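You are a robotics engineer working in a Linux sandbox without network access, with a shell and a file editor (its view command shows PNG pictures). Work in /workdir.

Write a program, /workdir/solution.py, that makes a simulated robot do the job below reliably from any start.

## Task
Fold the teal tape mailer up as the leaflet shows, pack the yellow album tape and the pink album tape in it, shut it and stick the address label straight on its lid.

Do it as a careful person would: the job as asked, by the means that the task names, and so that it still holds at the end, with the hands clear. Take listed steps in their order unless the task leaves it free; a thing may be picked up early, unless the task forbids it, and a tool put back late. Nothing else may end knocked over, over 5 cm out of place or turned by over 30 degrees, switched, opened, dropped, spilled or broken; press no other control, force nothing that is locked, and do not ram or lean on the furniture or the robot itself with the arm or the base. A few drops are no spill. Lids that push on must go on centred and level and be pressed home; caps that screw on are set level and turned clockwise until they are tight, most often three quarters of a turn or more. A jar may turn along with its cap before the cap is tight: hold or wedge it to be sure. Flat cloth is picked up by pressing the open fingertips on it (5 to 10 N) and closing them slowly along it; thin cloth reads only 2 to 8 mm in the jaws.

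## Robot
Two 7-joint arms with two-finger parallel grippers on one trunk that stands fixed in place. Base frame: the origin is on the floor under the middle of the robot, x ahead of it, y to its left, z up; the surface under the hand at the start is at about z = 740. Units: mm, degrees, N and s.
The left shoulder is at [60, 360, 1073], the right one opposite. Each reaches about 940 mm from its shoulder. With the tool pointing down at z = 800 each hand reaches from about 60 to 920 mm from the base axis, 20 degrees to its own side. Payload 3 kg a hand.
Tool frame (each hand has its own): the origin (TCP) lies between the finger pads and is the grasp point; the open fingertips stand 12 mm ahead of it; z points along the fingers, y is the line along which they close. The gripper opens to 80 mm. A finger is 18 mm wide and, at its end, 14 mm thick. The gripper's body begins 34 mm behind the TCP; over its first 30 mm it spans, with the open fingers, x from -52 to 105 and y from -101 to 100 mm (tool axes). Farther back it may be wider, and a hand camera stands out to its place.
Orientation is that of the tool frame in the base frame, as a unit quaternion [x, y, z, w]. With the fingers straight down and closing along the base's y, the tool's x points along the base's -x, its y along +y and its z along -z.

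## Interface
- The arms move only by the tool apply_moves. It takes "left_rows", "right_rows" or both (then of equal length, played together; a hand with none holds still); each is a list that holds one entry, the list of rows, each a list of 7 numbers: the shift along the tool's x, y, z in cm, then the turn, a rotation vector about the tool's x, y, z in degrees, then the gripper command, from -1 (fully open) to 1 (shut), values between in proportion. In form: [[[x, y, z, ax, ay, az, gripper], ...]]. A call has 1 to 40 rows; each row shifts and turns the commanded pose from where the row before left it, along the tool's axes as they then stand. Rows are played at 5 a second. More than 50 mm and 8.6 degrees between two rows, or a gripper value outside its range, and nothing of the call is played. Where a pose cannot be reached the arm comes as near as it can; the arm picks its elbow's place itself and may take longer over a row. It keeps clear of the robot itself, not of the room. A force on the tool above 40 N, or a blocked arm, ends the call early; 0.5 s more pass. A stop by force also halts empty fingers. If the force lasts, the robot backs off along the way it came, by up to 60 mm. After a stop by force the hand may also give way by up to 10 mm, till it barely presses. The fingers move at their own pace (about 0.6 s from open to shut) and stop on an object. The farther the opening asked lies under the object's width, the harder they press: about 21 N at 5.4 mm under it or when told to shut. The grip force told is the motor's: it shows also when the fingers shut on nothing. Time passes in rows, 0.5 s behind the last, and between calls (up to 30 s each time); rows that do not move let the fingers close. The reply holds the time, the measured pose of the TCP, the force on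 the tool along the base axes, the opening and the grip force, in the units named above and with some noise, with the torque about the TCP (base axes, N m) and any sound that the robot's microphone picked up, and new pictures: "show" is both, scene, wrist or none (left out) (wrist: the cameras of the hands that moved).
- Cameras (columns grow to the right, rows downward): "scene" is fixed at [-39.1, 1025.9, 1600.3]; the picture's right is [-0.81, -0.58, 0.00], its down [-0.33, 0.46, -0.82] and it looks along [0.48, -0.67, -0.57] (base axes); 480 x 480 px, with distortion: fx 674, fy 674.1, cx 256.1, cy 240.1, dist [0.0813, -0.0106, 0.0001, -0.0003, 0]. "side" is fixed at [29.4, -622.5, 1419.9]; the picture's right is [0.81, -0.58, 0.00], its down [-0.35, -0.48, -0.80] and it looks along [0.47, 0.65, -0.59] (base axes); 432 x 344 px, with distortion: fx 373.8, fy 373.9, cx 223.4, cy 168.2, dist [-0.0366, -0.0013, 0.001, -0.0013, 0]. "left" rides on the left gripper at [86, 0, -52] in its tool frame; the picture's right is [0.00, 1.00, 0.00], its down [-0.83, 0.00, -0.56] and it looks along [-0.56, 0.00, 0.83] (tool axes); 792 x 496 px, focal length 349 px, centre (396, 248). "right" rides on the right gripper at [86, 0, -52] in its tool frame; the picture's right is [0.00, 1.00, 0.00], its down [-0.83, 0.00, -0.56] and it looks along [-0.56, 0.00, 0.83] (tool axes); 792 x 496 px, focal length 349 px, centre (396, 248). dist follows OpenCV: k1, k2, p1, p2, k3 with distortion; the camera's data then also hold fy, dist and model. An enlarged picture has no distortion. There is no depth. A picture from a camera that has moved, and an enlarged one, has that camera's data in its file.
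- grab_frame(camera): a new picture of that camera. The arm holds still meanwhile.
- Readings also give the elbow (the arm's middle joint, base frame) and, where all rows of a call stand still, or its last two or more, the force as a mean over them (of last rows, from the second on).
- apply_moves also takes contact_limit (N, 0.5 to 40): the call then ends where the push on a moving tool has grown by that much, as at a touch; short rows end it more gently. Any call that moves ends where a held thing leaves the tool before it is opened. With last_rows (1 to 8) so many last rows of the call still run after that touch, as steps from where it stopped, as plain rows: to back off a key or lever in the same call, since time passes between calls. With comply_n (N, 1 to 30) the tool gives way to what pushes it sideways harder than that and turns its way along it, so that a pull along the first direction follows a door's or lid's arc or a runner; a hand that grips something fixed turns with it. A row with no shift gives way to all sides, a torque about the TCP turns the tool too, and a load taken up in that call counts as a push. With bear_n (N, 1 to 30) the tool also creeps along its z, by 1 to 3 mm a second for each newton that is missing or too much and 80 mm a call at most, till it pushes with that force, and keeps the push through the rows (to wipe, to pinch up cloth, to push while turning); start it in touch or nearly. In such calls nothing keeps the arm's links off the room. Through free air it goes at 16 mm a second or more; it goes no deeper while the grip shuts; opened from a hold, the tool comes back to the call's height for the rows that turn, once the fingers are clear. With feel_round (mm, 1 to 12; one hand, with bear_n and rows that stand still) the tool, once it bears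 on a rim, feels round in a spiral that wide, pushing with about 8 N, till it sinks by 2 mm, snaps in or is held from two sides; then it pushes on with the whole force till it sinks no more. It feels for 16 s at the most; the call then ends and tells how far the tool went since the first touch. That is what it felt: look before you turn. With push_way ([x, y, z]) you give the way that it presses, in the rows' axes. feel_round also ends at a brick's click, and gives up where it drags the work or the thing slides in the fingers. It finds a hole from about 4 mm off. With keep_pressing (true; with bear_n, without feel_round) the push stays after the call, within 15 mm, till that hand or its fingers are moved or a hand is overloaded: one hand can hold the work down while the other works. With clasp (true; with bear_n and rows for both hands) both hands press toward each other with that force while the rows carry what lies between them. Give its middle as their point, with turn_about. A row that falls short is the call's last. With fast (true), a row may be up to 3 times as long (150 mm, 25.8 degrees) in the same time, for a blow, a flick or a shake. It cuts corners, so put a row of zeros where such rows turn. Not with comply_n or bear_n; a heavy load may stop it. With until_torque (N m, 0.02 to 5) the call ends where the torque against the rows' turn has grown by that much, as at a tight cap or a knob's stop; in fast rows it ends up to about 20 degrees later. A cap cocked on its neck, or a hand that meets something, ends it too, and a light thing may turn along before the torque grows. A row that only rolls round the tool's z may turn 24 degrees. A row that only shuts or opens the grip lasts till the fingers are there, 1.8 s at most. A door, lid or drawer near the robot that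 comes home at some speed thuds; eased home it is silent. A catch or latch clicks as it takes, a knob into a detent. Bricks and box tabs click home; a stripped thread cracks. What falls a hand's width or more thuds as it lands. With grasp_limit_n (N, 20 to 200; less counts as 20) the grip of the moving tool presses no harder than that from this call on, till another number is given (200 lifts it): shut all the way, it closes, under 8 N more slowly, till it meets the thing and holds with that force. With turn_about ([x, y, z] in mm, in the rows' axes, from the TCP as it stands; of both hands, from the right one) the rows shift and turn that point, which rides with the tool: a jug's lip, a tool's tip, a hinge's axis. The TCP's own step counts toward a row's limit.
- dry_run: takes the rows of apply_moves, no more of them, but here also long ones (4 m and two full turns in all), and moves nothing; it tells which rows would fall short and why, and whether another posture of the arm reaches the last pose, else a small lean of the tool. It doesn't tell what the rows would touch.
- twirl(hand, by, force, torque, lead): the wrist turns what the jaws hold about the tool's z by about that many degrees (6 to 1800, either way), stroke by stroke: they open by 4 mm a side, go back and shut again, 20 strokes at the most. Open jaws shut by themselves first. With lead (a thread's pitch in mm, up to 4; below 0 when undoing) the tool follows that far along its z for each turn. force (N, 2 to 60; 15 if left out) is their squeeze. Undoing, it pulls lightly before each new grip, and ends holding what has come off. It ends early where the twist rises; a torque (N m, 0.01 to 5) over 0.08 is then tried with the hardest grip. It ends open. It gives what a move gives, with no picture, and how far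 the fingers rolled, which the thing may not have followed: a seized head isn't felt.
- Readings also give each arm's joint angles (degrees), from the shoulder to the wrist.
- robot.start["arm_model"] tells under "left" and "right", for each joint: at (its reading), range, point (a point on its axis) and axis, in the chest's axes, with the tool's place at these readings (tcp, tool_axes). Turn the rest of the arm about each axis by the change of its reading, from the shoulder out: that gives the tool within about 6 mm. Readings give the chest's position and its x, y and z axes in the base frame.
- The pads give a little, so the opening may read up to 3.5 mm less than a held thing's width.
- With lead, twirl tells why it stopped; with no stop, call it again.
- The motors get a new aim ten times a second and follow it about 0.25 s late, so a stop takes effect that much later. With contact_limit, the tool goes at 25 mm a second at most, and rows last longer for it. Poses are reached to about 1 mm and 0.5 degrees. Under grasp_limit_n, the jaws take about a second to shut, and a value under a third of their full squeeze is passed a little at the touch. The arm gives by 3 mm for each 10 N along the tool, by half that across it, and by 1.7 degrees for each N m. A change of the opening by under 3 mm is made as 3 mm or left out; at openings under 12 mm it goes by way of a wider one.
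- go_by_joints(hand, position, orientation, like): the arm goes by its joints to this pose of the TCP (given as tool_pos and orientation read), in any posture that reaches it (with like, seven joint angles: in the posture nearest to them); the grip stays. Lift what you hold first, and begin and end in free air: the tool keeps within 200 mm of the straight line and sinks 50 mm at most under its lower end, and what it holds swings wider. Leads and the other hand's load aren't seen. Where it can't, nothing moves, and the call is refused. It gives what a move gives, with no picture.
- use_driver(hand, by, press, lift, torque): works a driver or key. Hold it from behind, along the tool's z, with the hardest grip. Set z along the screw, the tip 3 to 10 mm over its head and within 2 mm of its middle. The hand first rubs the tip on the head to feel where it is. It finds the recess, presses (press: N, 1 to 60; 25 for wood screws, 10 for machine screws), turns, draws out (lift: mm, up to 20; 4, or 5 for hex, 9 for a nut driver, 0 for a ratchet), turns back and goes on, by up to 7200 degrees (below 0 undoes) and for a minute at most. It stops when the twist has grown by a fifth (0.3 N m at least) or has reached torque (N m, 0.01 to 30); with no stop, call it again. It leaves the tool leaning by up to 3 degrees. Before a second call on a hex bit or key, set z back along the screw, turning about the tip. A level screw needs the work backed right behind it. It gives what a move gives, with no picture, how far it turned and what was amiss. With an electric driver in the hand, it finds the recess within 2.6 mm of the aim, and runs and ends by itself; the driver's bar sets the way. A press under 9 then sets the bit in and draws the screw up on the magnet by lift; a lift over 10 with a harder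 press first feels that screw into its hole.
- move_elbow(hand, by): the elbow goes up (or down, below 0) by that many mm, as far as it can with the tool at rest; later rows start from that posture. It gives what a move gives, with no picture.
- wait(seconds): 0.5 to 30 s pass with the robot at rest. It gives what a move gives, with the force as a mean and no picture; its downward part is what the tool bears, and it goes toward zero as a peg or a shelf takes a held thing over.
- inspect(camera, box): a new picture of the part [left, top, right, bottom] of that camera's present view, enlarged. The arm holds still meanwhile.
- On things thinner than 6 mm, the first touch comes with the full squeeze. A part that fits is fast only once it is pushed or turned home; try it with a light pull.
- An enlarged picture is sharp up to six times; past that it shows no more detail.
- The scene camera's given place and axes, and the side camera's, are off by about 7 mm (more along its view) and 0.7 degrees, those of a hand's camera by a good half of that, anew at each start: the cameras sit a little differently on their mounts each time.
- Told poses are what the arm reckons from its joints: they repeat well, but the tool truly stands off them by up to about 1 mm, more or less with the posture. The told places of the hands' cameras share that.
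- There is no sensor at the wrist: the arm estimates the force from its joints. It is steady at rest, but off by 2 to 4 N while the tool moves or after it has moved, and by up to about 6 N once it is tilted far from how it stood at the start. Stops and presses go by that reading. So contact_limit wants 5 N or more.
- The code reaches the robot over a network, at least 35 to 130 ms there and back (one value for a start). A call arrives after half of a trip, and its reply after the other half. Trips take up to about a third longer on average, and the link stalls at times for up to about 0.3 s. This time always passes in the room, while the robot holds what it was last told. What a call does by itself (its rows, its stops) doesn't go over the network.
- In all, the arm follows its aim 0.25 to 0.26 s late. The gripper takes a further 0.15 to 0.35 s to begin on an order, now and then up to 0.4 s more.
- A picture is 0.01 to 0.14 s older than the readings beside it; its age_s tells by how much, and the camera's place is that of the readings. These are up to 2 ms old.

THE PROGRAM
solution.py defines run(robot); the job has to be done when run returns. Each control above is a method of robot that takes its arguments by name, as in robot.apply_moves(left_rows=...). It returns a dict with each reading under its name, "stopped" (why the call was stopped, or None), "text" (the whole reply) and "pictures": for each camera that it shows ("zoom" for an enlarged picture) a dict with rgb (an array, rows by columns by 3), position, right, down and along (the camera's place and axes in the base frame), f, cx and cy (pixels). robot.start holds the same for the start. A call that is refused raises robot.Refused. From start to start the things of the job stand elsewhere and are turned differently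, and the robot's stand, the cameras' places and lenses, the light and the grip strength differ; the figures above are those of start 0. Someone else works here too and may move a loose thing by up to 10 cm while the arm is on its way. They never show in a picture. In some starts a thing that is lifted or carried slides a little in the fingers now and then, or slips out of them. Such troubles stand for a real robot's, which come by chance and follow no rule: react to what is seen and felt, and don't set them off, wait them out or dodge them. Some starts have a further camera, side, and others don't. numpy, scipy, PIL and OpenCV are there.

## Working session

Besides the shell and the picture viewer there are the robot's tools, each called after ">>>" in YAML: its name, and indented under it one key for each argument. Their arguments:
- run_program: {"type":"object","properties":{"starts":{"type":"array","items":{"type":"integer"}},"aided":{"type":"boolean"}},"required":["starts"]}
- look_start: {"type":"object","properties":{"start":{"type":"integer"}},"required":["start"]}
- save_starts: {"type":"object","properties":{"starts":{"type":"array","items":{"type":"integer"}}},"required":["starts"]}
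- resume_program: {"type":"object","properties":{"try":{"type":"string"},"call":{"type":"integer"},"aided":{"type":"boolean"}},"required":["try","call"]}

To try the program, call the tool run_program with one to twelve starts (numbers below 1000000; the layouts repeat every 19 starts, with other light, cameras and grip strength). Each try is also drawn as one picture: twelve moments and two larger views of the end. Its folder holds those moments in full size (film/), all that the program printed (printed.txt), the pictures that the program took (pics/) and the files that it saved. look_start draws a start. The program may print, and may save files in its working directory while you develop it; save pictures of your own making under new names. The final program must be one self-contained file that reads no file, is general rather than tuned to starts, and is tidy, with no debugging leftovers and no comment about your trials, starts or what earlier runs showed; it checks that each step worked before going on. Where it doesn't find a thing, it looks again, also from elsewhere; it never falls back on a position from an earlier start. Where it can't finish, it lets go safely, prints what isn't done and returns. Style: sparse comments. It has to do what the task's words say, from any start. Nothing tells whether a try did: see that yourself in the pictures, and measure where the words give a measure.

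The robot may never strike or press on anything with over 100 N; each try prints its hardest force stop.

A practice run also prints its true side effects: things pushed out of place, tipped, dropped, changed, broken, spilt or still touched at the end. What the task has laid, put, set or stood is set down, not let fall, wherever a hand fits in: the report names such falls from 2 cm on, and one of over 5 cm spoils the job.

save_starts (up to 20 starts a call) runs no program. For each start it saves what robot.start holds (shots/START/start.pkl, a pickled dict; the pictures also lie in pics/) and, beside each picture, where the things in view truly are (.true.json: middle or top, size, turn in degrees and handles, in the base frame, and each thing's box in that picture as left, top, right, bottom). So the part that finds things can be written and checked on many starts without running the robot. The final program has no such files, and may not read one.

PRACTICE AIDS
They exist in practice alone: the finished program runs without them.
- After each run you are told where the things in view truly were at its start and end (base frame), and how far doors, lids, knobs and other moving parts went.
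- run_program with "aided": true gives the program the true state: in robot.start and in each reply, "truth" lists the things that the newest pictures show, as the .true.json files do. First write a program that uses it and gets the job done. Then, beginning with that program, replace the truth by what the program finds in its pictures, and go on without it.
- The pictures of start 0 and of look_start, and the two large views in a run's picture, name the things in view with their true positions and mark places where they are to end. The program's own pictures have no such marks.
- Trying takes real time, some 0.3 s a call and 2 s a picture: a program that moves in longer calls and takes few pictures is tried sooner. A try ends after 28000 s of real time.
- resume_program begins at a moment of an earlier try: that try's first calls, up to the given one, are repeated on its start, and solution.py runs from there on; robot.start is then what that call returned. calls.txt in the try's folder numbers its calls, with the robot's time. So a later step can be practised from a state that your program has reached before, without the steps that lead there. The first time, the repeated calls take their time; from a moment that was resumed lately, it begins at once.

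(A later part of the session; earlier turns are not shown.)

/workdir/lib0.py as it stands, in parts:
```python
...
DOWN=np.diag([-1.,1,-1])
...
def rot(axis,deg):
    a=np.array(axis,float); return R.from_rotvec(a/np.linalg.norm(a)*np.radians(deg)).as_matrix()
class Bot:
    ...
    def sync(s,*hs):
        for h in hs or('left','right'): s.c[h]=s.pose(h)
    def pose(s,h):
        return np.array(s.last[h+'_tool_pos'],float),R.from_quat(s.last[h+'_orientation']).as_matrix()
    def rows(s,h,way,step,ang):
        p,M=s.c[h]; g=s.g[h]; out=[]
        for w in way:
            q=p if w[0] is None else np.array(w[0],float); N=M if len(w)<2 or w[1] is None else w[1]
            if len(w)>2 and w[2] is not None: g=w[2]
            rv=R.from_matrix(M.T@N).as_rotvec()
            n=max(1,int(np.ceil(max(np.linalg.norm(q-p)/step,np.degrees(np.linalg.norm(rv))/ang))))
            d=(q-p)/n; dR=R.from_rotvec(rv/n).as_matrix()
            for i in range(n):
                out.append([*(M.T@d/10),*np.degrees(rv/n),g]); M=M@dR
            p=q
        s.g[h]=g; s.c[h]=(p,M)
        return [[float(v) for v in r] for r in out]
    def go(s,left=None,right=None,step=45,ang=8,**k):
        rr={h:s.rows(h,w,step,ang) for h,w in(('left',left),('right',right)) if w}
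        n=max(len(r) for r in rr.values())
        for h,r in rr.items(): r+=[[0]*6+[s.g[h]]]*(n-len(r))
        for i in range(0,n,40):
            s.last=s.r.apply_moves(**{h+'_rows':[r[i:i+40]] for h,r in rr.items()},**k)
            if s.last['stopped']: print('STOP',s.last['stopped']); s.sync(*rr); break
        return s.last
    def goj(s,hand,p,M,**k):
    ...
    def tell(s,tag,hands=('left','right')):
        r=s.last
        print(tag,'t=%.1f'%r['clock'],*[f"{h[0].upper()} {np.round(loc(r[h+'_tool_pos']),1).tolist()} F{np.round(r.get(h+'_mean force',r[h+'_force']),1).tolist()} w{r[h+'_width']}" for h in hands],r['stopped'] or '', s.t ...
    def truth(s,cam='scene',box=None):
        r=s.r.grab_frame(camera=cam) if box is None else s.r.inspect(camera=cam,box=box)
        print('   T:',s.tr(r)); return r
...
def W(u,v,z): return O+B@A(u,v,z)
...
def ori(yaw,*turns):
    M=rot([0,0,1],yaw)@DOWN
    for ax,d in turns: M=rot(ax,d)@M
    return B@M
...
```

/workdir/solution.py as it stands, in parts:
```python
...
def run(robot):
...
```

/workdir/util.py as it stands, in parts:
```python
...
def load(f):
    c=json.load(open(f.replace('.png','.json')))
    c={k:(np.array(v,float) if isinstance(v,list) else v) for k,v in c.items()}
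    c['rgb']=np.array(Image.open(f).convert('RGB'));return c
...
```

```bash
cd /workdir
cat > kin.py <<'E'
import numpy as np,pickle
from scipy.spatial.transform import Rotation as R
S=pickle.load(open('/workdir/shots/0/start.pkl','rb'))
def rodr(a,t):
    K=np.array([[0,-a[2],a[1]],[a[2],0,-a[0]],[-a[1],a[0],0]]);return np.eye(3)+np.sin(t)*K+(1-np.cos(t))*K@K
class Kin:
    def __init__(s,h,start=S):
        m=start['arm_model'][h];s.at=np.array(m['at']);s.rng=np.array(m['range']);c=np.array([0,0,1073.])
        s.P=np.array(m['point'])+c;s.A=np.array(m['axis']);s.A/=np.linalg.norm(s.A,axis=1)[:,None]
        s.tcp=np.array(m['tcp'])+c;s.T=R.from_matrix(np.array(m['tool_axes']).T).as_matrix()
    def fk(s,q):
        M=np.eye(3);t=np.zeros(3);P=[];A=[]
        for i in range(7):
            P.append(M@s.P[i]+t);A.append(M@s.A[i])
            Q=rodr(s.A[i],np.radians(q[i]-s.at[i]));t=t+M@(s.P[i]-Q@s.P[i]);M=M@Q
        return M@s.tcp+t,M@s.T,np.array(P),np.array(A)
    def ik(s,p,M,q,it=60,q0=None):
        q=np.array(q,float)
        for _ in range(it):
            x,N,P,A=s.fk(q);e=np.r_[(p-x)/300,R.from_matrix(M@N.T).as_rotvec()]
            if np.linalg.norm(e)<1e-4:break
            J=np.r_[np.cross(A,x-P).T/300,A.T]
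            m=np.minimum(q-s.rng[:,0],s.rng[:,1]-q);w=np.clip(m/25,0.02,1)
            Jw=J*w;d=w*(Jw.T@np.linalg.solve(Jw@Jw.T+1e-4*np.eye(6),e))
            d*=min(1,0.3/np.abs(d).max());q=np.clip(q+np.degrees(d),s.rng[:,0],s.rng[:,1])
        return q,np.linalg.norm(e)
    def track(s,p,M,q,n=12):
        x,N,_,_=s.fk(q);rv=R.from_matrix(M@N.T).as_rotvec()
        for k in range(1,n+1): q,e=s.ik(x+(p-x)*k/n,R.from_rotvec(rv*k/n).as_matrix()@N,q,25)
        return q,e
E
python3 - <<'E'
from kin import *
from lib0 import *
np.set_printoptions(suppress=True,linewidth=200)
K=Kin('right')
for x in (280,480):
  for yaw in (-90,-45,0,90,180):
    q,e=K.track(A(x,0,900),rot(Z,yaw/2)@DOWN,K.at)
    q,e=K.track(A(x,0,790),rot(Z,yaw)@DOWN,q)
    print(x,yaw,'vert',q.round(),round(e,3))
    for nm,ax,d in (('lean-x',Y,-45),('lean+x',Y,45),('lean-y(out)',X,45),('lean-y70',X,70),('lean+y',X,-45)):
        q2,e=K.track(A(x,0,790),rot(ax,d)@rot(Z,yaw)@DOWN,q)
        print('      ',nm,q2.round(),'FAIL' if e>1e-3 else '')
E
```

```text
280 -90 vert [100.  21. -34. 148.  41.  18. 119.] 0.0
       lean-x [161.  79. -56. 147.  90.  20. 119.] FAIL
       lean+x [ 21.  31.  25. 129.  22.  57. 119.] 
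       lean-y(out) [-17.  54.  53. 162.  -6. -33. 111.] FAIL
       lean-y70 [-42.  90.  46. 159. -27. -32.  85.] 
       lean+y [135.  79. -71. 117.  47.  87. 119.] 
280 -45 vert [ 43.  17.  13. 150. -16.  14. 115.] 0.0
       lean-x [146.  56. -54. 155.  31.  -3. 117.] 
       lean+x [-16.  54.  58. 130. -17.  56. 103.] 
       lean-y(out) [-15.  50.  49. 162. -14. -33.  74.] FAIL
       lean-y70 [-42.  90.  46. 159. -27. -32.  40.] 
       lean+y [ 81.  33. -15. 121. -10.  69. 117.] 
280 0 vert [ 29.  19.  24. 149. -29.  15.  80.] 0.0
       lean-x [144.  53. -65. 155. -27.  -4. 118.] 
       lean+x [ -3.  41.  47. 130.   2.  54.  44.] 
       lean-y(out) [-15.  51.  50. 163. -14. -33.  28.] FAIL
       lean-y70 [-50.  99.  53. 161.  -0. -30. -33.] 
       lean+y [ 45.  34.  21. 119. -29.  75.  86.] 
280 90 vert [ 32.  18.  21. 150. -27.  15. -12.] 0.0
       lean-x [ 78.  19.  -9. 147. -96.  39.  70.] 
       lean+x [ -0.  39.  45. 130.   5.  54. -48.] 
       lean-y(out) [-22.  58.  59. 163.   5. -33. -81.] FAIL
       lean-y70 [-41.  89.  45. 159. -30. -32. -92.] 
       lean+y [ 47.  34.  19. 120. -27.  75.  -5.] 
280 180 vert [  35.   18.   19.  150.  -24.   14. -104.] 0.0
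       lean-x [ 84.  19. -15. 147. -95.  37. -20.] 
       lean+x [   3.   38.   42.  130.    8.   54. -140.] 
       lean-y(out) [ -23.   59.   60.  163.    7.  -33. -174.] FAIL
       lean-y70 [ -48.   96.   50.  161.  -10.  -30. -203.] 
       lean+y [ 50.  33.  16. 120. -26.  74. -96.] 
480 -90 vert [ 60.  31. -17. 125.  20.  27. 117.] 0.0
       lean-x [ 98.  53. -39. 134.  48. -18. 117.] 
       lean+x [ 24.  48.  10.  91.  16.  80. 116.] 
       lean-y(out) [-28.  59.  53. 136. -19.  -6. 114.] 
       lean-y70 [-50.  96.  57. 131. -48.   2. 110.] 
       lean+y [100.  75. -63.  95.  31.  80. 118.] 
480 -45 vert [ 26.  30.  13. 125. -15.  26.  96.] 0.0
       lean-x [105.  57. -53. 139.   5. -16. 115.] 
       lean+x [12. 51. 25. 92.  5. 79. 78.] 
       lean-y(out) [-28.  58.  54. 136.  -9.  -6.  60.] 
       lean-y70 [-48.  91.  60. 135. -20.  -1.  42.] 
       lean+y [ 51.  45.  -2.  95. -27.  78. 109.] 
480 0 vert [ 23.  30.  16. 125. -18.  27.  53.] 0.0
       lean-x [108.  63. -65. 135. -41. -17. 114.] 
       lean+x [10. 51. 27. 92.  3. 79. 34.] 
       lean-y(out) [-28.  59.  54. 136. -13.  -6.  19.] 
       lean-y70 [-48.  92.  60. 134. -23.  -1.   0.] 
       lean+y [ 46.  46.   4.  95. -31.  79.  67.] 
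480 90 vert [ 19.  31.  20. 125. -23.  27. -34.] 0.0
       lean-x [  77.   35.  -35.  125. -108.   16.   67.] 
       lean+x [  7.  53.  31.  92.  -0.  79. -54.] 
       lean-y(out) [-28.  59.  52. 136. -21.  -6. -65.] 
       lean-y70 [-48.  93.  59. 134. -30.  -1. -84.] 
       lean+y [ 42.  46.   9.  95. -34.  81. -21.] 
480 180 vert [  14.   32.   24.  124.  -28.   29. -120.] 0.0
       lean-x [  61.   31.  -18.  127. -109.   24.  -28.] 
       lean+x [   4.   55.   36.   92.   -4.   79. -142.] 
       lean-y(out) [ -28.   59.   52.  135.  -28.   -5. -149.] 
       lean-y70 [ -49.   94.   58.  133.  -37.    0. -169.] 
       lean+y [  38.   47.   14.   94.  -37.   82. -110.] 
```

```bash
cd /workdir; cat lib0.py > solution.py; cat >> solution.py <<'E'
def run(robot):
    global O
    b=Bot(robot); H=['right']
    ML=ori(-179); L=40; MR=ori(0,(Y,-L))
    b.go(left=[(W(30,100,250),ori(-90),1),(W(35,30,200),ML,1),(W(35,30,20),)],right=[(W(-200,-200,200),ori(0,(Y,-20)),1),(W(-300,-30,150),MR)]); b.tell('up')
    b.go(left=[(W(35,30,10),)],step=4); b.tell('press')
    b.go(left=[(W(-95,30,10),)],step=15); b.tell('drag')
    t=[t for t in b.last['truth'] if t['name']=='teal tape mailer'][0]
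    O=A(*t['centre'][:2],740)
    b.go(left=[(b.c['left'][0]-[0,0,3],)],step=4); b.tell('press')
    def Q(u,z,L=40):
        M=ori(0,(Y,-L)); return (W(u,-30,z)-M@A(-9,0,12),M)
    def P(a,r=42,L=40):
        t=np.radians(a); return Q(-56.5-r*np.cos(t)-1.4*np.sin(t),1.4+r*np.sin(t)-1.4*np.cos(t),L)
    b.go(right=[Q(-150,10),Q(-125,-20),Q(-103,-20)],step=25); b.tell('under')
    for u,z in((-103,-15),(-103,-12),(-103,-8),(-103,-3),(-102,3),(-100,10),(-95,20)):
        b.go(right=[Q(u,z)],step=5); b.tell('z%d'%z,H)
    b.go(right=[Q(-120,10)],step=10); b.tell('  back',H)
    for a in (60,90,115,135):
        b.go(right=[P(x) for x in range(20,a+1,10)]+[P(a)],step=10); b.tell('a%d'%a)
        b.go(right=[P(x,48) for x in range(a-20,10,-20)],step=20); b.tell('  back',H)
        b.last=robot.wait(seconds=2); b.tell('  wait',H)
    b.truth()
E
```

```text
(no output)
```

>>> run_program:
  starts: [0]
  aided: true

```text
start 0: the program ran to its end; ended at 46 s after 26 calls; force stops 0; side effects: tape mailer is still touched; picture: runs/010_start0/film.png
truly, at the start (base frame, mm): teal tape mailer middle [568.0, 45.0, 741.0], turned -91.0 degrees; yellow album tape middle [468.0, -349.0, 783.0], turned -136.0 degrees; teal tape mailer inside top [572.0, 45.0, 743.0], turned -91.0 degrees; pink album tape middle [516.0, -400.0, 783.0], turned -136.0 degrees; address label middle [470.0, 382.0, 815.0], turned -85.0 degrees; teal tape mailer left wall top middle [572.0, 198.0, 741.0], turned to 0.0 degrees (shut 90.0, open 0.0); teal tape mailer left outer wall middle [571.0, 164.0, 741.0], turned to -0.0 degrees (shut 90.0, open 0.0); teal tape mailer left inner wall middle [573.0, 231.0, 741.0], turned to 0.0 degrees (shut 90.0, open 0.0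); teal tape mailer left back ear middle [657.0, 153.0, 741.0], turned to 0.0 degrees (shut 90.0, open 0.0); teal tape mailer left front ear middle [485.0, 156.0, 741.0], turned to -0.0 degrees (shut 90.0, open 0.0); tape holder middle [492.0, -375.0, 751.0], turned -136.0 degrees; teal tape mailer left lid wing middle [744.0, 140.0, 741.0], turned to 0.0 degrees (shut 90.0, open 0.0); mailer leaflet middle [766.0, 390.0, 873.0], turned -88.0 degrees; teal tape mailer back wall middle [656.0, 43.0, 741.0], turned to -0.0 degrees (shut 90.0, open 0.0); label feeder middle [508.0, 385.0, 777.0], turned -85.0 degrees; teal tape mailer front wall middle [482.0, 47.0, 741.0], turned to 0.0 degrees (shut 90.0, open 0.0)
truly, at the end (base frame, mm): teal tape mailer middle [454.0, 43.0, 741.0], turned -88.0 degrees; yellow album tape middle [468.0, -349.0, 783.0], turned -136.0 degrees; teal tape mailer inside top [458.0, 44.0, 743.0], turned -88.0 degrees; pink album tape middle [516.0, -400.0, 783.0], turned -136.0 degrees; address label middle [470.0, 382.0, 815.0], turned -85.0 degrees; teal tape mailer back wall middle [541.0, 47.0, 741.0], turned to 0.0 degrees (shut 90.0, open 0.0); teal tape mailer left outer wall middle [449.0, 162.0, 742.0], turned to 0.0 degrees (shut 90.0, open 0.0); teal tape mailer front wall middle [368.0, 40.0, 742.0], turned to 0.0 degrees (shut 90.0, open 0.0); teal tape mailer left back ear middle [535.0, 157.0, 742.0], turned to 0.0 degrees (shut 90.0, open 0.0); teal tape mailer left wall top middle [448.0, 196.0, 742.0], turned to -0.0 degrees (shut 90.0, open 0.0); teal tape mailer right front ear middle [373.0, -70.0, 742.0], turned to 0.0 degrees (shut 90.0, open 0.0); teal tape mailer left front ear middle [364.0, 150.0, 742.0],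 turned to 0.0 degrees (shut 90.0, open 0.0); teal tape mailer lid middle [627.0, 50.0, 741.0], turned to -0.0 degrees (shut 90.0, open 0.0); teal tape mailer right outer wall middle [459.0, -76.0, 742.0], turned to 0.0 degrees (shut 90.0, open 0.0); teal tape mailer right back ear middle [544.0, -63.0, 742.0], turned to 0.0 degrees (shut 90.0, open 0.0); teal tape mailer left inner wall middle [447.0, 229.0, 742.0], turned to 0.0 degrees (shut 90.0, open 0.0)
truly, parts that move: teal tape mailer left wall top turns from 90 (shut) to 0 (open) degrees: 0 at the start, 0 to 0 on the way, -0 at the end; teal tape mailer left outer wall turns from 90 (shut) to 0 (open) degrees: -0 at the start, -0 to -0 on the way, 0 at the end; teal tape mailer left inner wall turns from 90 (shut) to 0 (open) degrees: 0 at the start, 0 to 0 on the way, 0 at the end; teal tape mailer left back ear turns from 90 (shut) to 0 (open) degrees: 0 at the start, 0 to 0 on the way, 0 at the end; teal tape mailer left front ear turns from 90 (shut) to 0 (open) degrees: -0 at the start, -0 to -0 on the way, 0 at the end; teal tape mailer left lid wing turns from 90 (shut) to 0 (open) degrees: 0 at the start, 0 to 0 on the way, 0 at the end; teal tape mailer back wall turns from 90 (shut) to 0 (open) degrees: -0 at the start, -0 to -0 on the way, 0 at the end; teal tape mailer front wall turns from 90 (shut) to 0 (open) degrees: 0 at the start, 0 to 0.1 on the way, 0 at the end
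5.9, 150.3] F[0.3, 0.5, -0.6] w0.0  box[454.0, 43.0, 741.0] -88.0 tilt0
under t=12.3 L [22.3, 34.4, 15.2] F[5.9, 1.8, 19.6] w0.0 R [-166.4, -29.3, 22.2] F[0.2, 1.3, 0.5] w0.0  box[454.0, 43.0, 741.0] -88.0 tilt0 right hand out of reach, approached as far as the arm can: row 6 (row 6: the arm would meet the robot's body; short by 9.0 mm and 0.0 degrees)
z-15 t=13.0 R [-166.2, -29.7, 27.3] F[0.2, 1.1, -0.1] w0.0  box[454.0, 43.0, 741.0] -88.0 tilt0
z-12 t=13.8 R [-166.4, -29.7, 30.1] F[0.4, 1.3, -0.2] w0.0  box[454.0, 43.0, 741.0] -88.0 tilt0
z-8 t=14.6 R [-166.8, -30.0, 33.8] F[1.5, 0.9, 0.1] w0.0  box[454.0, 43.0, 741.0] -88.0 tilt0
z-3 t=15.3 R [-166.8, -30.1, 38.6] F[1.2, 0.3, 0.4] w0.0  box[454.0, 43.0, 741.0] -88.0 tilt0
z3 t=16.3 R [-165.0, -29.8, 45.2] F[1.6, 0.3, 0.4] w0.0  box[454.0, 43.0, 741.0] -88.0 tilt0
z10 t=17.2 R [-163.5, -29.6, 51.8] F[1.1, 0.0, 0.6] w0.0  box[454.0, 43.0, 741.0] -88.0 tilt0
z20 t=18.4 R [-158.8, -29.2, 62.1] F[0.2, -0.4, 0.1] w0.0  box[454.0, 43.0, 741.0] -88.0 tilt0
  back t=19.5 R [-183.4, -30.4, 52.3] F[0.4, -0.6, 0.4] w0.0  box[454.0, 43.0, 741.0] -88.0 tilt0
a60 t=21.7 L [22.2, 34.3, 15.2] F[5.8, 1.7, 19.3] w0.0 R [-141.9, -29.9, 78.9] F[1.4, -0.3, 1.0] w0.0  box[454.0, 43.0, 741.0] -88.0 tilt0
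  back t=22.6 R [-164.8, -29.9, 58.6] F[0.7, 1.5, 0.1] w0.0  box[454.0, 43.0, 741.0] -88.0 tilt0
  wait t=25.2 R [-165.2, -30.0, 58.1] F[0.6, 1.5, -0.1] w0.0  box[454.0, 43.0, 741.0] -88.0 tilt0
a90 t=27.5 L [22.2, 34.3, 15.2] F[5.8, 1.6, 19.6] w0.0 R [-121.1, -29.7, 85.3] F[-0.2, 1.1, -0.7] w0.0  box[454.0, 43.0, 741.0] -88.0 tilt0
  back t=28.7 R [-162.2, -30.2, 66.1] F[2.8, 0.6, -0.4] w0.0  box[454.0, 43.0, 741.0] -88.0 tilt0
  wait t=31.2 R [-161.9, -30.2, 66.4] F[2.7, 0.7, -0.3] w0.0  box[454.0, 43.0, 741.0] -88.0 tilt0
a115 t=34.2 L [22.1, 34.3, 15.2] F[5.2, 2.4, 20.4] w0.0 R [-102.8, -30.1, 81.4] F[-0.1, -0.3, 0.4] w0.0  box[454.0, 43.0, 741.0] -88.0 tilt0
  back t=35.9 R [-166.4, -29.8, 54.3] F[0.8, 0.0, 0.7] w0.0  box[454.0, 43.0, 741.0] -88.0 tilt0
  wait t=38.5 R [-166.5, -29.8, 54.3] F[0.8, 0.1, 0.8] w0.0  box[454.0, 43.0, 741.0] -88.0 tilt0
a135 t=41.6 L [22.1, 34.3, 15.2] F[5.4, 1.7, 19.4] w0.0 R [-90.8, -29.6, 73.4] F[-1.1, 1.1, -0.4] w0.0  box[454.0, 43.0, 741.0] -88.0 tilt0
  back t=43.5 R [-166.7, -29.6, 53.7] F[0.4, -1.0, -0.2] w0.0  box[454.0, 43.0, 741.0] -88.0 tilt0
  wait t=46.0 R [-166.5, -29.8, 53.8] F[0.4, -1.1, -0.3] w0.0  box[454.0, 43.0, 741.0] -88.0 tilt0
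   T: box[454.0, 43.0, 741.0] -88.0 tilt0
```

```bash
cd /workdir; head -12 runs/010*/printed.txt
```

```text
up t=6.2 L [34.8, 29.6, 20.3] F[1.0, -0.2, 0.7] w0.0 R [-300.2, -30.2, 150.3] F[0.4, 0.7, -0.7] w0.0  box[568.0, 45.0, 741.0] -91.0 tilt0
press t=7.3 L [35.2, 29.3, 15.2] F[-4.1, 3.3, 11.5] w0.0 R [-300.3, -30.2, 150.4] F[0.6, 0.5, -0.7] w0.0  box[569.0, 45.0, 741.0] -91.0 tilt0
drag t=9.8 L [-90.8, 30.0, 15.3] F[6.7, 1.0, 14.0] w0.0 R [-300.2, -30.2, 150.3] F[0.2, 0.4, -0.7] w0.0  box[455.0, 43.0, 741.0] -88.0 tilt0
press t=10.5 L [22.3, 34.4, 15.2] F[6.1, 2.0, 19.2] w0.0 R [-187.0, -25.9, 150.3] F[0.3, 0.5, -0.6] w0.0  box[454.0, 43.0, 741.0] -88.0 tilt0
under t=12.3 L [22.3, 34.4, 15.2] F[5.9, 1.8, 19.6] w0.0 R [-166.4, -29.3, 22.2] F[0.2, 1.3, 0.5] w0.0  box[454.0, 43.0, 741.0] -88.0 tilt0 right hand out of reach, approached as far as the arm can: row 6 (row 6: the arm would meet the robot's body; short by 9.0 mm and 0.0 degrees)
z-15 t=13.0 R [-166.2, -29.7, 27.3] F[0.2, 1.1, -0.1] w0.0  box[454.0, 43.0, 741.0] -88.0 tilt0
z-12 t=13.8 R [-166.4, -29.7, 30.1] F[0.4, 1.3, -0.2] w0.0  box[454.0, 43.0, 741.0] -88.0 tilt0
z-8 t=14.6 R [-166.8, -30.0, 33.8] F[1.5, 0.9, 0.1] w0.0  box[454.0, 43.0, 741.0] -88.0 tilt0
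z-3 t=15.3 R [-166.8, -30.1, 38.6] F[1.2, 0.3, 0.4] w0.0  box[454.0, 43.0, 741.0] -88.0 tilt0
z3 t=16.3 R [-165.0, -29.8, 45.2] F[1.6, 0.3, 0.4] w0.0  box[454.0, 43.0, 741.0] -88.0 tilt0
z10 t=17.2 R [-163.5, -29.6, 51.8] F[1.1, 0.0, 0.6] w0.0  box[454.0, 43.0, 741.0] -88.0 tilt0
z20 t=18.4 R [-158.8, -29.2, 62.1] F[0.2, -0.4, 0.1] w0.0  box[454.0, 43.0, 741.0] -88.0 tilt0
```

```bash
cd /workdir; python3 - <<'E'
s=open('lib0.py').read()
s=s.replace("if s.last['stopped']: print('STOP',s.last['stopped']); s.sync(*rr); break","if s.last['stopped']: print('STOP',s.last['stopped']); s.sync(*rr); break\n            if 'out of reach' in s.last['text']: s.tell('SHORT'); raise SystemExit")
s+='''
def rebox(b):
    global O,B
    T={t['name']:t for t in b.last['truth']}
    t=T['teal tape mailer']; O=A(*t['centre'][:2],740); B=rot(Z,t['yaw']+90)
'''
open('lib0.py','w').write(s)
E
cat lib0.py > solution.py; cat >> solution.py <<'E'
def run(robot):
    b=Bot(robot); H=['right']
    ML=ori(-179)
    b.go(left=[(W(30,100,250),ori(-90),1),(W(35,0,200),ML,1),(W(35,0,20),)],right=[(W(-200,-200,200),ori(45),-1),(W(-250,-150,150),ori(90))])
    b.go(left=[(W(35,0,10),),(W(-80,0,10),),(W(-80,0,25),)],step=15); b.tell('drag')
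    rebox(b)
    def Q(u,z,L=35):
        M=ori(90,(Y,-L)); return (W(u,-75,z)-M@A(0,-40*np.sign((M@Y)@X),12),M)
    b.go(left=[(W(25,60,25),ori(-179)),(W(25,60,7),)],right=[Q(-150,40)],step=15); b.tell('press')
    def P(a,r=45,L=35):
        t=np.radians(a); return Q(-56.5-r*np.cos(t)-1.4*np.sin(t),1.4+r*np.sin(t)-1.4*np.cos(t),L)
    b.go(right=[Q(-130,-12),Q(-109,-12)],step=15); b.tell('under')
    def E(a,d=15,L=35):
        t=np.radians(a); l=np.radians(L); return Q(-56.5-61*np.cos(t)+d*np.sin(l),61*np.sin(t)-d*np.cos(l),L)
    for a in (5,10,15,20,30,45):
        b.go(right=[E(a)],step=5); b.tell('e%d'%a,H)
    b.go(right=[E(30),E(15),E(5),Q(-112,-12)],step=10); b.tell('  back',H)
    b.go(right=[E(15),E(30),E(45),P(60)],step=10); b.tell('60',H)
    b.go(right=[E(45),E(30),E(15)],step=10); b.tell('  back',H)
    for a in (90,115,135):
        b.go(right=[P(x,45,35 if x<70 else 15) for x in range(50,a+1,10)]+[P(a,45,15)],step=10); b.tell('a%d'%a)
        b.go(right=[P(x,48,35 if x<70 else 15) for x in range(a-20,25,-20)],step=20); b.tell('  back',H)
        b.last=robot.wait(seconds=2); b.tell('  wait',H)
    b.truth()
E
```

```text
(no output)
```

>>> run_program:
  starts: [0]
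  aided: true

```text
start 0: the program ran to its end; ended at 46 s after 23 calls; force stops 2, the hardest at 40 N; side effects: tape mailer is still touched; picture: runs/011_start0/film.png
truly, at the start (base frame, mm): teal tape mailer middle [568.0, 45.0, 741.0], turned -91.0 degrees; yellow album tape middle [468.0, -349.0, 783.0], turned -136.0 degrees; teal tape mailer inside top [572.0, 45.0, 743.0], turned -91.0 degrees; pink album tape middle [516.0, -400.0, 783.0], turned -136.0 degrees; address label middle [470.0, 382.0, 815.0], turned -85.0 degrees; teal tape mailer left wall top middle [572.0, 198.0, 741.0], turned to 0.0 degrees (shut 90.0, open 0.0); teal tape mailer left outer wall middle [571.0, 164.0, 741.0], turned to -0.0 degrees (shut 90.0, open 0.0); teal tape mailer left inner wall middle [573.0, 231.0, 741.0], turned to 0.0 degrees (shut 90.0, open 0.0); teal tape mailer left back ear middle [657.0, 153.0, 741.0], turned to 0.0 degrees (shut 90.0, open 0.0); teal tape mailer left front ear middle [485.0, 156.0, 741.0], turned to -0.0 degrees (shut 90.0, open 0.0); tape holder middle [492.0, -375.0, 751.0], turned -136.0 degrees; teal tape mailer left lid wing middle [744.0, 140.0, 741.0], turned to 0.0 degrees (shut 90.0, open 0.0); mailer leaflet middle [766.0, 390.0, 873.0], turned -88.0 degrees; teal tape mailer back wall middle [656.0, 43.0, 741.0], turned to -0.0 degrees (shut 90.0, open 0.0); label feeder middle [508.0, 385.0, 777.0], turned -85.0 degrees; teal tape mailer front wall middle [482.0, 47.0, 741.0], turned to 0.0 degrees (shut 90.0, open 0.0)
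truly, at the end (base frame, mm): teal tape mailer middle [482.0, 45.0, 741.0], turned -85.0 degrees; yellow album tape middle [468.0, -349.0, 783.0], turned -136.0 degrees; teal tape mailer inside top [486.0, 45.0, 743.0], turned -85.0 degrees; pink album tape middle [516.0, -400.0, 783.0], turned -136.0 degrees; address label middle [470.0, 382.0, 815.0], turned -85.0 degrees; teal tape mailer left outer wall middle [471.0, 163.0, 742.0], turned to 0.6 degrees (shut 90.0, open 0.0); teal tape mailer right front ear middle [408.0, -73.0, 747.0], turned to 0.3 degrees (shut 90.0, open 0.0); teal tape mailer front wall middle [397.0, 37.0, 747.0], turned to 10.4 degrees (shut 90.0, open 0.0); teal tape mailer left back ear middle [557.0, 162.0, 742.0], turned to 1.4 degrees (shut 90.0, open 0.0); teal tape mailer back wall middle [569.0, 53.0, 741.0], turned to -0.0 degrees (shut 90.0, open 0.0); teal tape mailer left wall top middle [468.0, 197.0, 742.0], turned to -0.0 degrees (shut 90.0, open 0.0); teal tape mailer left front ear middle [387.0, 146.0, 747.0], turned to 0.1 degrees (shut 90.0, open 0.0); teal tape mailer right outer wall middle [493.0, -74.0, 742.0], turned to 0.0 degrees (shut 90.0, open 0.0); teal tape mailer left inner wall middle [465.0, 230.0, 743.0], turned to 0.0 degrees (shut 90.0, open 0.0); teal tape mailer right wall top middle [497.0, -107.0, 742.0], turned to 0.0 degrees (shut 90.0, open 0.0); teal tape mailer left lid wing middle [645.0, 160.0, 742.0], turned to 1.4 degrees (shut 90.0, open 0.0)
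truly, parts that move: teal tape mailer left wall top turns from 90 (shut) to 0 (open) degrees: 0 at the start, 0 to 0 on the way, -0 at the end; teal tape mailer left outer wall turns from 90 (shut) to 0 (open) degrees: -0 at the start, -0 to 3.2 on the way, 0.6 at the end; teal tape mailer left inner wall turns from 90 (shut) to 0 (open) degrees: 0 at the start, 0 to 0 on the way, 0 at the end; teal tape mailer left back ear turns from 90 (shut) to 0 (open) degrees: 0 at the start, 0 to 2.4 on the way, 1.4 at the end; teal tape mailer left front ear turns from 90 (shut) to 0 (open) degrees: -0 at the start, -0 to 0.1 on the way, 0.1 at the end; teal tape mailer left lid wing turns from 90 (shut) to 0 (open) degrees: 0 at the start, 0 to 1.4 on the way, 1.4 at the end; teal tape mailer back wall turns from 90 (shut) to 0 (open) degrees: -0 at the start, -0 to 4.6 on the way, -0 at the end; teal tape mailer front wall turns from 90 (shut) to 0 (open) degrees: 0 at the start, 0 to 28.8 on the way, 10.4 at the end
, -0.7, -2.2] w79.9  box[471.0, 46.0, 743.0] -91.0 tilt1 fw=3 bw=1
e15 t=15.8 R [-81.7, -76.2, 36.7] F[-1.7, -1.4, -2.3] w79.9  box[472.0, 46.0, 745.0] -91.0 tilt2 low=1 lbe=1 fw=5 bw=2
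e20 t=16.7 R [-80.3, -76.5, 41.5] F[-1.6, -1.7, -2.6] w79.9  box[473.0, 45.0, 746.0] -90.0 tilt3 low=2 lbe=1 fw=8 bw=2
e30 t=17.9 R [-76.7, -76.6, 50.8] F[-5.1, -1.8, -3.2] w79.9  box[474.0, 45.0, 748.0] -90.0 tilt4 low=2 lbe=2 fw=11 bw=3
e45 t=19.2 R [-67.1, -77.5, 63.9] F[-5.3, -4.4, -2.0] w79.9  box[478.0, 45.0, 750.0] -88.0 tilt5 low=3 lbe=2 fw=21 bw=5
STOP stopped in row 6 (right hand): the force on the tool passed its limit at 40 N (the readings are from after the stop); the commanded pose is now the measured one
  back t=21.0 R [-81.8, -75.3, 34.3] F[1.7, -0.1, 0.9] w79.9 stopped in row 6 (right hand): the force on the tool passed its limit at 40 N (the readings are from after the stop); the commanded pose is now the measured one box[474.0, 45.0, 742.0] -89.0 tilt0 low=1 fw=6 lbe=1
60 t=22.9 R [-56.2, -75.9, 71.8] F[-4.6, -2.6, -1.6] w79.9  box[483.0, 45.0, 748.0] -84.0 tilt5 low=2 fw=29 lbe=2 bw=4
  back t=24.7 R [-81.0, -75.2, 36.1] F[-1.0, 1.5, -0.9] w79.9  box[479.0, 45.0, 741.0] -85.0 tilt0 low=1 fw=10 lbe=1 llw=1
a90 t=27.4 L [24.8, 60.3, 15.4] F[0.4, 0.0, 1.0] w0.0 R [-21.7, -74.9, 68.2] F[-0.7, 0.1, -1.2] w79.9  box[480.0, 45.0, 741.0] -85.0 tilt0 low=1 lbe=1 fw=10
  back t=29.0 R [-72.6, -74.7, 56.5] F[2.8, 1.8, -0.8] w79.9  box[481.0, 45.0, 742.0] -85.0 tilt0 low=1 fw=10 lbe=1 llw=1
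  wait t=31.6 R [-72.6, -74.8, 56.6] F[2.7, 1.7, -0.6] w79.9  box[481.0, 45.0, 741.0] -85.0 tilt0 low=1 fw=10 lbe=1 llw=1
a115 t=34.3 L [25.2, 60.4, 15.3] F[0.9, -0.2, 1.2] w0.0 R [-3.5, -75.2, 64.6] F[-1.4, -1.2, -0.5] w79.9  box[481.0, 45.0, 741.0] -85.0 tilt0 low=1 lbe=1 fw=10
  back t=36.1 R [-70.1, -74.9, 60.9] F[2.2, 0.3, 0.9] w79.9  box[481.0, 45.0, 741.0] -85.0 tilt0 low=1 lbe=1 fw=10 llw=1
  wait t=38.6 R [-70.6, -74.9, 60.8] F[2.1, 0.0, 1.4] w79.9  box[481.0, 45.0, 741.0] -85.0 tilt0 low=1 lbe=1 fw=10 llw=1
a135 t=41.8 L [28.5, 61.9, 15.6] F[9.6, 1.4, -0.6] w0.0 R [7.0, -74.4, 56.5] F[-12.4, -1.7, 3.4] w79.9  box[482.0, 45.0, 741.0] -85.0 tilt0 low=1 lbe=1 fw=10
  back t=43.8 R [-70.4, -74.8, 60.1] F[0.1, -0.1, 0.1] w79.9  box[482.0, 45.0, 741.0] -85.0 tilt0 low=1 fw=10 lbe=1 llw=1
  wait t=46.3 R [-70.2, -74.9, 60.1] F[-0.0, -0.2, -0.2] w79.9  box[482.0, 45.0, 741.0] -85.0 tilt0 low=1 fw=10 lbe=1 llw=1
   T: box[482.0, 45.0, 741.0] -85.0 tilt0 low=1 fw=10 lbe=1 llw=1
```

```bash
cd /workdir; head -8 runs/011*/printed.txt
```

```text
drag t=8.9 L [-79.9, 0.2, 24.8] F[-1.2, -0.5, 0.7] w0.0 R [-250.4, -150.5, 150.6] F[0.1, -0.9, -1.1] w79.9  box[470.0, 46.0, 742.0] -91.0 tilt0
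STOP stopped in row 7 (left hand): the force on the tool passed its limit at 40 N (the readings are from after the stop); the commanded pose is now the measured one
press t=10.8 L [24.8, 61.6, 15.8] F[-0.1, 0.6, 0.9] w0.1 R [-134.5, -101.1, 100.2] F[1.0, -0.4, 0.3] w79.9 stopped in row 7 (left hand): the force on the tool passed its limit at 40 N (the readings are from after the stop); the commanded pose is now the measured one box[470.0, 46.0, 742.0] -91.0 tilt0
under t=12.9 L [24.9, 60.9, 15.4] F[-0.4, 0.7, 3.0] w0.0 R [-83.3, -75.9, 21.3] F[-0.7, 0.7, 0.1] w79.9  box[471.0, 46.0, 742.0] -91.0 tilt0
e5 t=13.9 R [-83.2, -76.3, 26.4] F[0.5, 0.2, 0.0] w79.9  box[471.0, 46.0, 742.0] -91.0 tilt1 fw=2 bw=1
e10 t=14.8 R [-83.4, -76.0, 31.0] F[-1.5, -0.7, -2.2] w79.9  box[471.0, 46.0, 743.0] -91.0 tilt1 fw=3 bw=1
e15 t=15.8 R [-81.7, -76.2, 36.7] F[-1.7, -1.4, -2.3] w79.9  box[472.0, 46.0, 745.0] -91.0 tilt2 low=1 lbe=1 fw=5 bw=2
e20 t=16.7 R [-80.3, -76.5, 41.5] F[-1.6, -1.7, -2.6] w79.9  box[473.0, 45.0, 746.0] -90.0 tilt3 low=2 lbe=1 fw=8 bw=2
```

```bash
cd /workdir; python3 - <<'E'
s=open('lib0.py').read()
s=s.replace("print('STOP',s.last['stopped']); s.sync(*rr); break","s.tell('STOP'); s.sync(*rr); assert 'contact_limit' in k; break")
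s=s.replace("n=max(1,int(np.ceil(max(np.linalg.norm(q-p)/step,","n=max(1,int(np.ceil(max(np.linalg.norm(q-p)/(w[3] if len(w)>3 else step),")
s+='''
def slow(p,M=None,g=None,step=4): return (p,M,g,step)
'''
open('lib0.py','w').write(s)
E
cat lib0.py > solution.py; cat >> solution.py <<'E'
def run(robot):
    b=Bot(robot); H=['right']
    ML=ori(-179)
    b.go(left=[(W(30,100,250),ori(-90),1),(W(35,0,200),ML,1),(W(35,0,22),),slow(W(35,0,10))],right=[(W(-200,-200,200),ori(45),-1),(W(-250,-150,150),ori(90))])
    b.go(left=[(W(-85,0,10),),(W(-85,0,25),)],step=15); b.tell('drag')
    rebox(b)
    def Q(u,z,L=35):
        M=ori(90,(Y,-L)); return (W(u,-75,z)-M@A(0,-40*np.sign((M@Y)@X),12),M)
    b.go(left=[(W(25,60,22),ori(-179)),slow(W(25,60,6))],right=[Q(-150,40)],step=25); b.tell('press')
    def P(a,r=45,L=35):
        t=np.radians(a); return Q(-56.5-r*np.cos(t)-1.4*np.sin(t),1.4+r*np.sin(t)-1.4*np.cos(t),L)
    b.go(right=[Q(-130,-12),Q(-109,-12)],step=15); b.tell('under')
    def E(a,d=15,L=35):
        t=np.radians(a); l=np.radians(L); return Q(-56.5-61*np.cos(t)+d*np.sin(l),61*np.sin(t)-d*np.cos(l),L)
    for a in (5,10,15,20,30,45):
        b.go(right=[E(a)],step=5); b.tell('e%d'%a,H)
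    b.go(right=[P(60)],step=10); b.tell('60',H)
    b.go(right=[E(45),E(30),E(20)],step=10); b.tell('  back',H)
    for a in (90,110,125):
        b.go(right=[E(45)]+[P(x,45,35 if x<70 else 25) for x in range(60,a+1,10)]+[P(a,45,25)],step=10); b.tell('a%d'%a)
        b.go(right=[P(x,45,35 if x<70 else 25) for x in range(a-20,55,-20)]+[E(45),E(35)],step=20); b.tell('  back',H)
        b.last=robot.wait(seconds=2); b.tell('  wait',H)
    b.truth()
E
```

```text
(no output)
```

>>> run_program:
  starts: [0]
  aided: true

```text
start 0: the program ran to its end; ended at 43 s after 22 calls; force stops 0; side effects: tape mailer is still touched; picture: runs/012_start0/film.png
truly, at the start (base frame, mm): teal tape mailer middle [568.0, 45.0, 741.0], turned -91.0 degrees; yellow album tape middle [468.0, -349.0, 783.0], turned -136.0 degrees; teal tape mailer inside top [572.0, 45.0, 743.0], turned -91.0 degrees; pink album tape middle [516.0, -400.0, 783.0], turned -136.0 degrees; address label middle [470.0, 382.0, 815.0], turned -85.0 degrees; teal tape mailer left wall top middle [572.0, 198.0, 741.0], turned to 0.0 degrees (shut 90.0, open 0.0); teal tape mailer left outer wall middle [571.0, 164.0, 741.0], turned to -0.0 degrees (shut 90.0, open 0.0); teal tape mailer left inner wall middle [573.0, 231.0, 741.0], turned to 0.0 degrees (shut 90.0, open 0.0); teal tape mailer left back ear middle [657.0, 153.0, 741.0], turned to 0.0 degrees (shut 90.0, open 0.0); teal tape mailer left front ear middle [485.0, 156.0, 741.0], turned to -0.0 degrees (shut 90.0, open 0.0); tape holder middle [492.0, -375.0, 751.0], turned -136.0 degrees; teal tape mailer left lid wing middle [744.0, 140.0, 741.0], turned to 0.0 degrees (shut 90.0, open 0.0); mailer leaflet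 middle [766.0, 390.0, 873.0], turned -88.0 degrees; teal tape mailer back wall middle [656.0, 43.0, 741.0], turned to -0.0 degrees (shut 90.0, open 0.0); label feeder middle [508.0, 385.0, 777.0], turned -85.0 degrees; teal tape mailer front wall middle [482.0, 47.0, 741.0], turned to 0.0 degrees (shut 90.0, open 0.0)
truly, at the end (base frame, mm): teal tape mailer middle [463.0, 43.0, 741.0], turned -88.0 degrees; yellow album tape middle [468.0, -349.0, 783.0], turned -136.0 degrees; teal tape mailer inside top [467.0, 43.0, 743.0], turned -88.0 degrees; pink album tape middle [516.0, -400.0, 783.0], turned -136.0 degrees; address label middle [470.0, 382.0, 815.0], turned -85.0 degrees; teal tape mailer right front ear middle [394.0, -69.0, 766.0], turned to 0.0 degrees (shut 90.0, open 0.0); teal tape mailer left outer wall middle [459.0, 162.0, 742.0], turned to 0.0 degrees (shut 90.0, open 0.0); teal tape mailer front wall middle [390.0, 40.0, 767.0], turned to 56.4 degrees (shut 90.0, open 0.0); teal tape mailer left back ear middle [545.0, 156.0, 742.0], turned to 0.0 degrees (shut 90.0, open 0.0); teal tape mailer back wall middle [550.0, 46.0, 741.0], turned to 0.0 degrees (shut 90.0, open 0.0); teal tape mailer left wall top middle [457.0, 196.0, 742.0], turned to -0.0 degrees (shut 90.0, open 0.0); teal tape mailer right outer wall middle [467.0, -76.0, 742.0], turned to 0.0 degrees (shut 90.0, open 0.0); teal tape mailer left front ear middle [386.0, 150.0, 766.0], turned to 0.0 degrees (shut 90.0, open 0.0); teal tape mailer right wall top middle [469.0, -110.0, 742.0], turned to -0.0 degrees (shut 90.0, open 0.0); teal tape mailer left inner wall middle [456.0, 229.0, 742.0], turned to -0.0 degrees (shut 90.0, open 0.0); teal tape mailer right inner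 wall middle [470.0, -143.0, 742.0], turned to 0.0 degrees (shut 90.0, open 0.0)
truly, parts that move: teal tape mailer left wall top turns from 90 (shut) to 0 (open) degrees: 0 at the start, 0 to 0 on the way, -0 at the end; teal tape mailer left outer wall turns from 90 (shut) to 0 (open) degrees: -0 at the start, -0 to 0.1 on the way, 0 at the end; teal tape mailer left inner wall turns from 90 (shut) to 0 (open) degrees: 0 at the start, 0 to 0 on the way, -0 at the end; teal tape mailer left back ear turns from 90 (shut) to 0 (open) degrees: 0 at the start, 0 to 0.1 on the way, 0 at the end; teal tape mailer left front ear turns from 90 (shut) to 0 (open) degrees: -0 at the start, -0 to -0 on the way, 0 at the end; teal tape mailer left lid wing turns from 90 (shut) to 0 (open) degrees: 0 at the start, 0 to 0 on the way, 0 at the end; teal tape mailer back wall turns from 90 (shut) to 0 (open) degrees: -0 at the start, -0 to -0 on the way, 0 at the end; teal tape mailer front wall turns from 90 (shut) to 0 (open) degrees: 0 at the start, 0 to 114.6 on the way, 56.4 at the end
drag t=9.2 L [-85.6, 0.6, 24.5] F[0.3, -0.8, -0.5] w0.0 R [-250.2, -150.5, 150.1] F[0.6, -0.8, -0.9] w79.9  box[458.0, 46.0, 742.0] -90.0 tilt0
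press t=11.3 L [25.3, 60.1, 15.1] F[-8.2, 4.7, 26.0] w0.0 R [-124.6, -75.1, 72.8] F[0.5, -0.4, 1.3] w79.9  box[458.0, 45.0, 741.0] -90.0 tilt0
under t=13.1 L [25.3, 60.0, 15.1] F[-7.6, 4.7, 24.9] w0.0 R [-83.4, -75.7, 20.8] F[-0.2, 1.3, 0.0] w79.9  box[458.0, 45.0, 741.0] -90.0 tilt0
e5 t=14.0 R [-83.8, -75.1, 25.6] F[-1.3, 0.0, -0.5] w79.9  box[458.0, 45.0, 741.0] -90.0 tilt0 fw=4
e10 t=15.0 R [-82.8, -75.0, 30.9] F[-0.9, -0.6, -2.4] w79.9  box[459.0, 45.0, 741.0] -90.0 tilt0 fw=9
e15 t=15.9 R [-81.6, -75.7, 35.8] F[-1.0, -0.7, -4.0] w79.9  box[459.0, 45.0, 741.0] -90.0 tilt0 fw=13
e20 t=16.9 R [-80.4, -76.1, 41.4] F[-0.8, -0.7, -4.9] w79.9  box[460.0, 45.0, 742.0] -90.0 tilt0 fw=17
e30 t=18.0 R [-76.0, -76.0, 50.6] F[-3.9, -2.1, -3.5] w79.9  box[460.0, 44.0, 742.0] -90.0 tilt0 fw=27
e45 t=19.4 R [-67.1, -75.8, 63.6] F[-3.1, -3.0, -1.3] w79.9  box[461.0, 44.0, 741.0] -89.0 tilt0 fw=41
60 t=20.3 R [-55.8, -75.2, 72.6] F[-1.8, -2.1, -1.2] w79.9  box[461.0, 44.0, 741.0] -89.0 tilt0 fw=55
  back t=22.1 R [-79.7, -75.1, 41.4] F[0.6, 0.2, -0.3] w79.9  box[461.0, 44.0, 741.0] -89.0 tilt0 fw=24
a90 t=24.6 L [27.3, 58.8, 15.1] F[-2.2, 0.6, 22.2] w0.0 R [-27.9, -75.6, 75.3] F[-4.9, 0.3, -0.9] w79.9  box[463.0, 43.0, 741.0] -88.0 tilt0 fw=80
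  back t=26.0 R [-72.9, -75.0, 56.6] F[1.0, -0.2, -1.0] w79.9  box[463.0, 43.0, 741.0] -88.0 tilt0 fw=38
  wait t=28.5 R [-72.8, -75.1, 56.5] F[1.1, -0.2, -1.0] w79.9  box[463.0, 43.0, 741.0] -88.0 tilt0 fw=38
a110 t=31.3 L [27.4, 58.7, 15.1] F[-1.8, 0.2, 22.3] w0.0 R [-11.9, -74.5, 73.3] F[-3.8, 1.8, 1.7] w79.9  box[463.0, 43.0, 741.0] -88.0 tilt0 fw=100
  back t=32.9 R [-72.9, -74.9, 56.1] F[-0.3, -0.1, 1.2] w79.9  box[463.0, 43.0, 741.0] -88.0 tilt0 fw=49
  wait t=35.4 R [-72.5, -75.2, 56.1] F[-0.2, 0.0, 1.1] w79.9  box[463.0, 43.0, 741.0] -88.0 tilt0 fw=49
a125 t=38.4 L [27.4, 58.7, 15.1] F[-2.1, 0.5, 22.6] w0.0 R [-1.7, -75.1, 68.2] F[-3.2, -0.1, 3.5] w79.9  box[463.0, 43.0, 741.0] -88.0 tilt0 fw=115
  back t=40.1 R [-72.0, -75.3, 55.7] F[1.1, 2.5, 1.2] w79.9  box[463.0, 43.0, 741.0] -88.0 tilt0 fw=56
  wait t=42.7 R [-72.2, -75.4, 55.8] F[1.1, 2.4, 1.2] w79.9  box[463.0, 43.0, 741.0] -88.0 tilt0 fw=56
   T: box[463.0, 43.0, 741.0] -88.0 tilt0 fw=56
```

```bash
cd /workdir; head -8 runs/012*/printed.txt
```

```text
drag t=9.2 L [-85.6, 0.6, 24.5] F[0.3, -0.8, -0.5] w0.0 R [-250.2, -150.5, 150.1] F[0.6, -0.8, -0.9] w79.9  box[458.0, 46.0, 742.0] -90.0 tilt0
press t=11.3 L [25.3, 60.1, 15.1] F[-8.2, 4.7, 26.0] w0.0 R [-124.6, -75.1, 72.8] F[0.5, -0.4, 1.3] w79.9  box[458.0, 45.0, 741.0] -90.0 tilt0
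under t=13.1 L [25.3, 60.0, 15.1] F[-7.6, 4.7, 24.9] w0.0 R [-83.4, -75.7, 20.8] F[-0.2, 1.3, 0.0] w79.9  box[458.0, 45.0, 741.0] -90.0 tilt0
e5 t=14.0 R [-83.8, -75.1, 25.6] F[-1.3, 0.0, -0.5] w79.9  box[458.0, 45.0, 741.0] -90.0 tilt0 fw=4
e10 t=15.0 R [-82.8, -75.0, 30.9] F[-0.9, -0.6, -2.4] w79.9  box[459.0, 45.0, 741.0] -90.0 tilt0 fw=9
e15 t=15.9 R [-81.6, -75.7, 35.8] F[-1.0, -0.7, -4.0] w79.9  box[459.0, 45.0, 741.0] -90.0 tilt0 fw=13
e20 t=16.9 R [-80.4, -76.1, 41.4] F[-0.8, -0.7, -4.9] w79.9  box[460.0, 45.0, 742.0] -90.0 tilt0 fw=17
e30 t=18.0 R [-76.0, -76.0, 50.6] F[-3.9, -2.1, -3.5] w79.9  box[460.0, 44.0, 742.0] -90.0 tilt0 fw=27
```

```bash
cd /workdir
cat lib0.py > solution.py; cat >> solution.py <<'E'
def run(robot):
    b=Bot(robot); H=['right']
    def Q(u,z,L=2,g=None):
        M=ori(90,(Y,-L)); return (W(u,-75,z)-M@A(0,-40*np.sign((M@Y)@X),12),M,g)
    b.go(left=[(W(30,100,250),ori(-90),1),(W(25,60,200),ori(-179),1),(W(25,60,22),),slow(W(25,60,6))],right=[(W(-150,-200,200),ori(45),-1),Q(-125,100),Q(-125,8)])
    b.go(right=[Q(-125,-0.5)],step=3); b.tell('touch')
    b.go(right=[Q(-125,1.2),Q(-112,1.2)],step=3); b.tell('push')
    def E(a,L,r=55.5):
        t=np.radians(a); return Q(-56.5-r*np.cos(t),1.2+r*np.sin(t),L)
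    for a,L in ((4,2),(8,8),(12,15),(20,25),(30,30),(45,30)):
        b.go(right=[E(a,L)],step=4,ang=4); b.tell('e%d'%a,H)
    def P(a,r=45,L=30):
        t=np.radians(a); return Q(-56.5-r*np.cos(t)-1.4*np.sin(t),1.4+r*np.sin(t)-1.4*np.cos(t),L)
    b.go(right=[P(x,45) for x in range(55,126,10)],step=10); b.tell('125')
E
```

```text
(no output)
```

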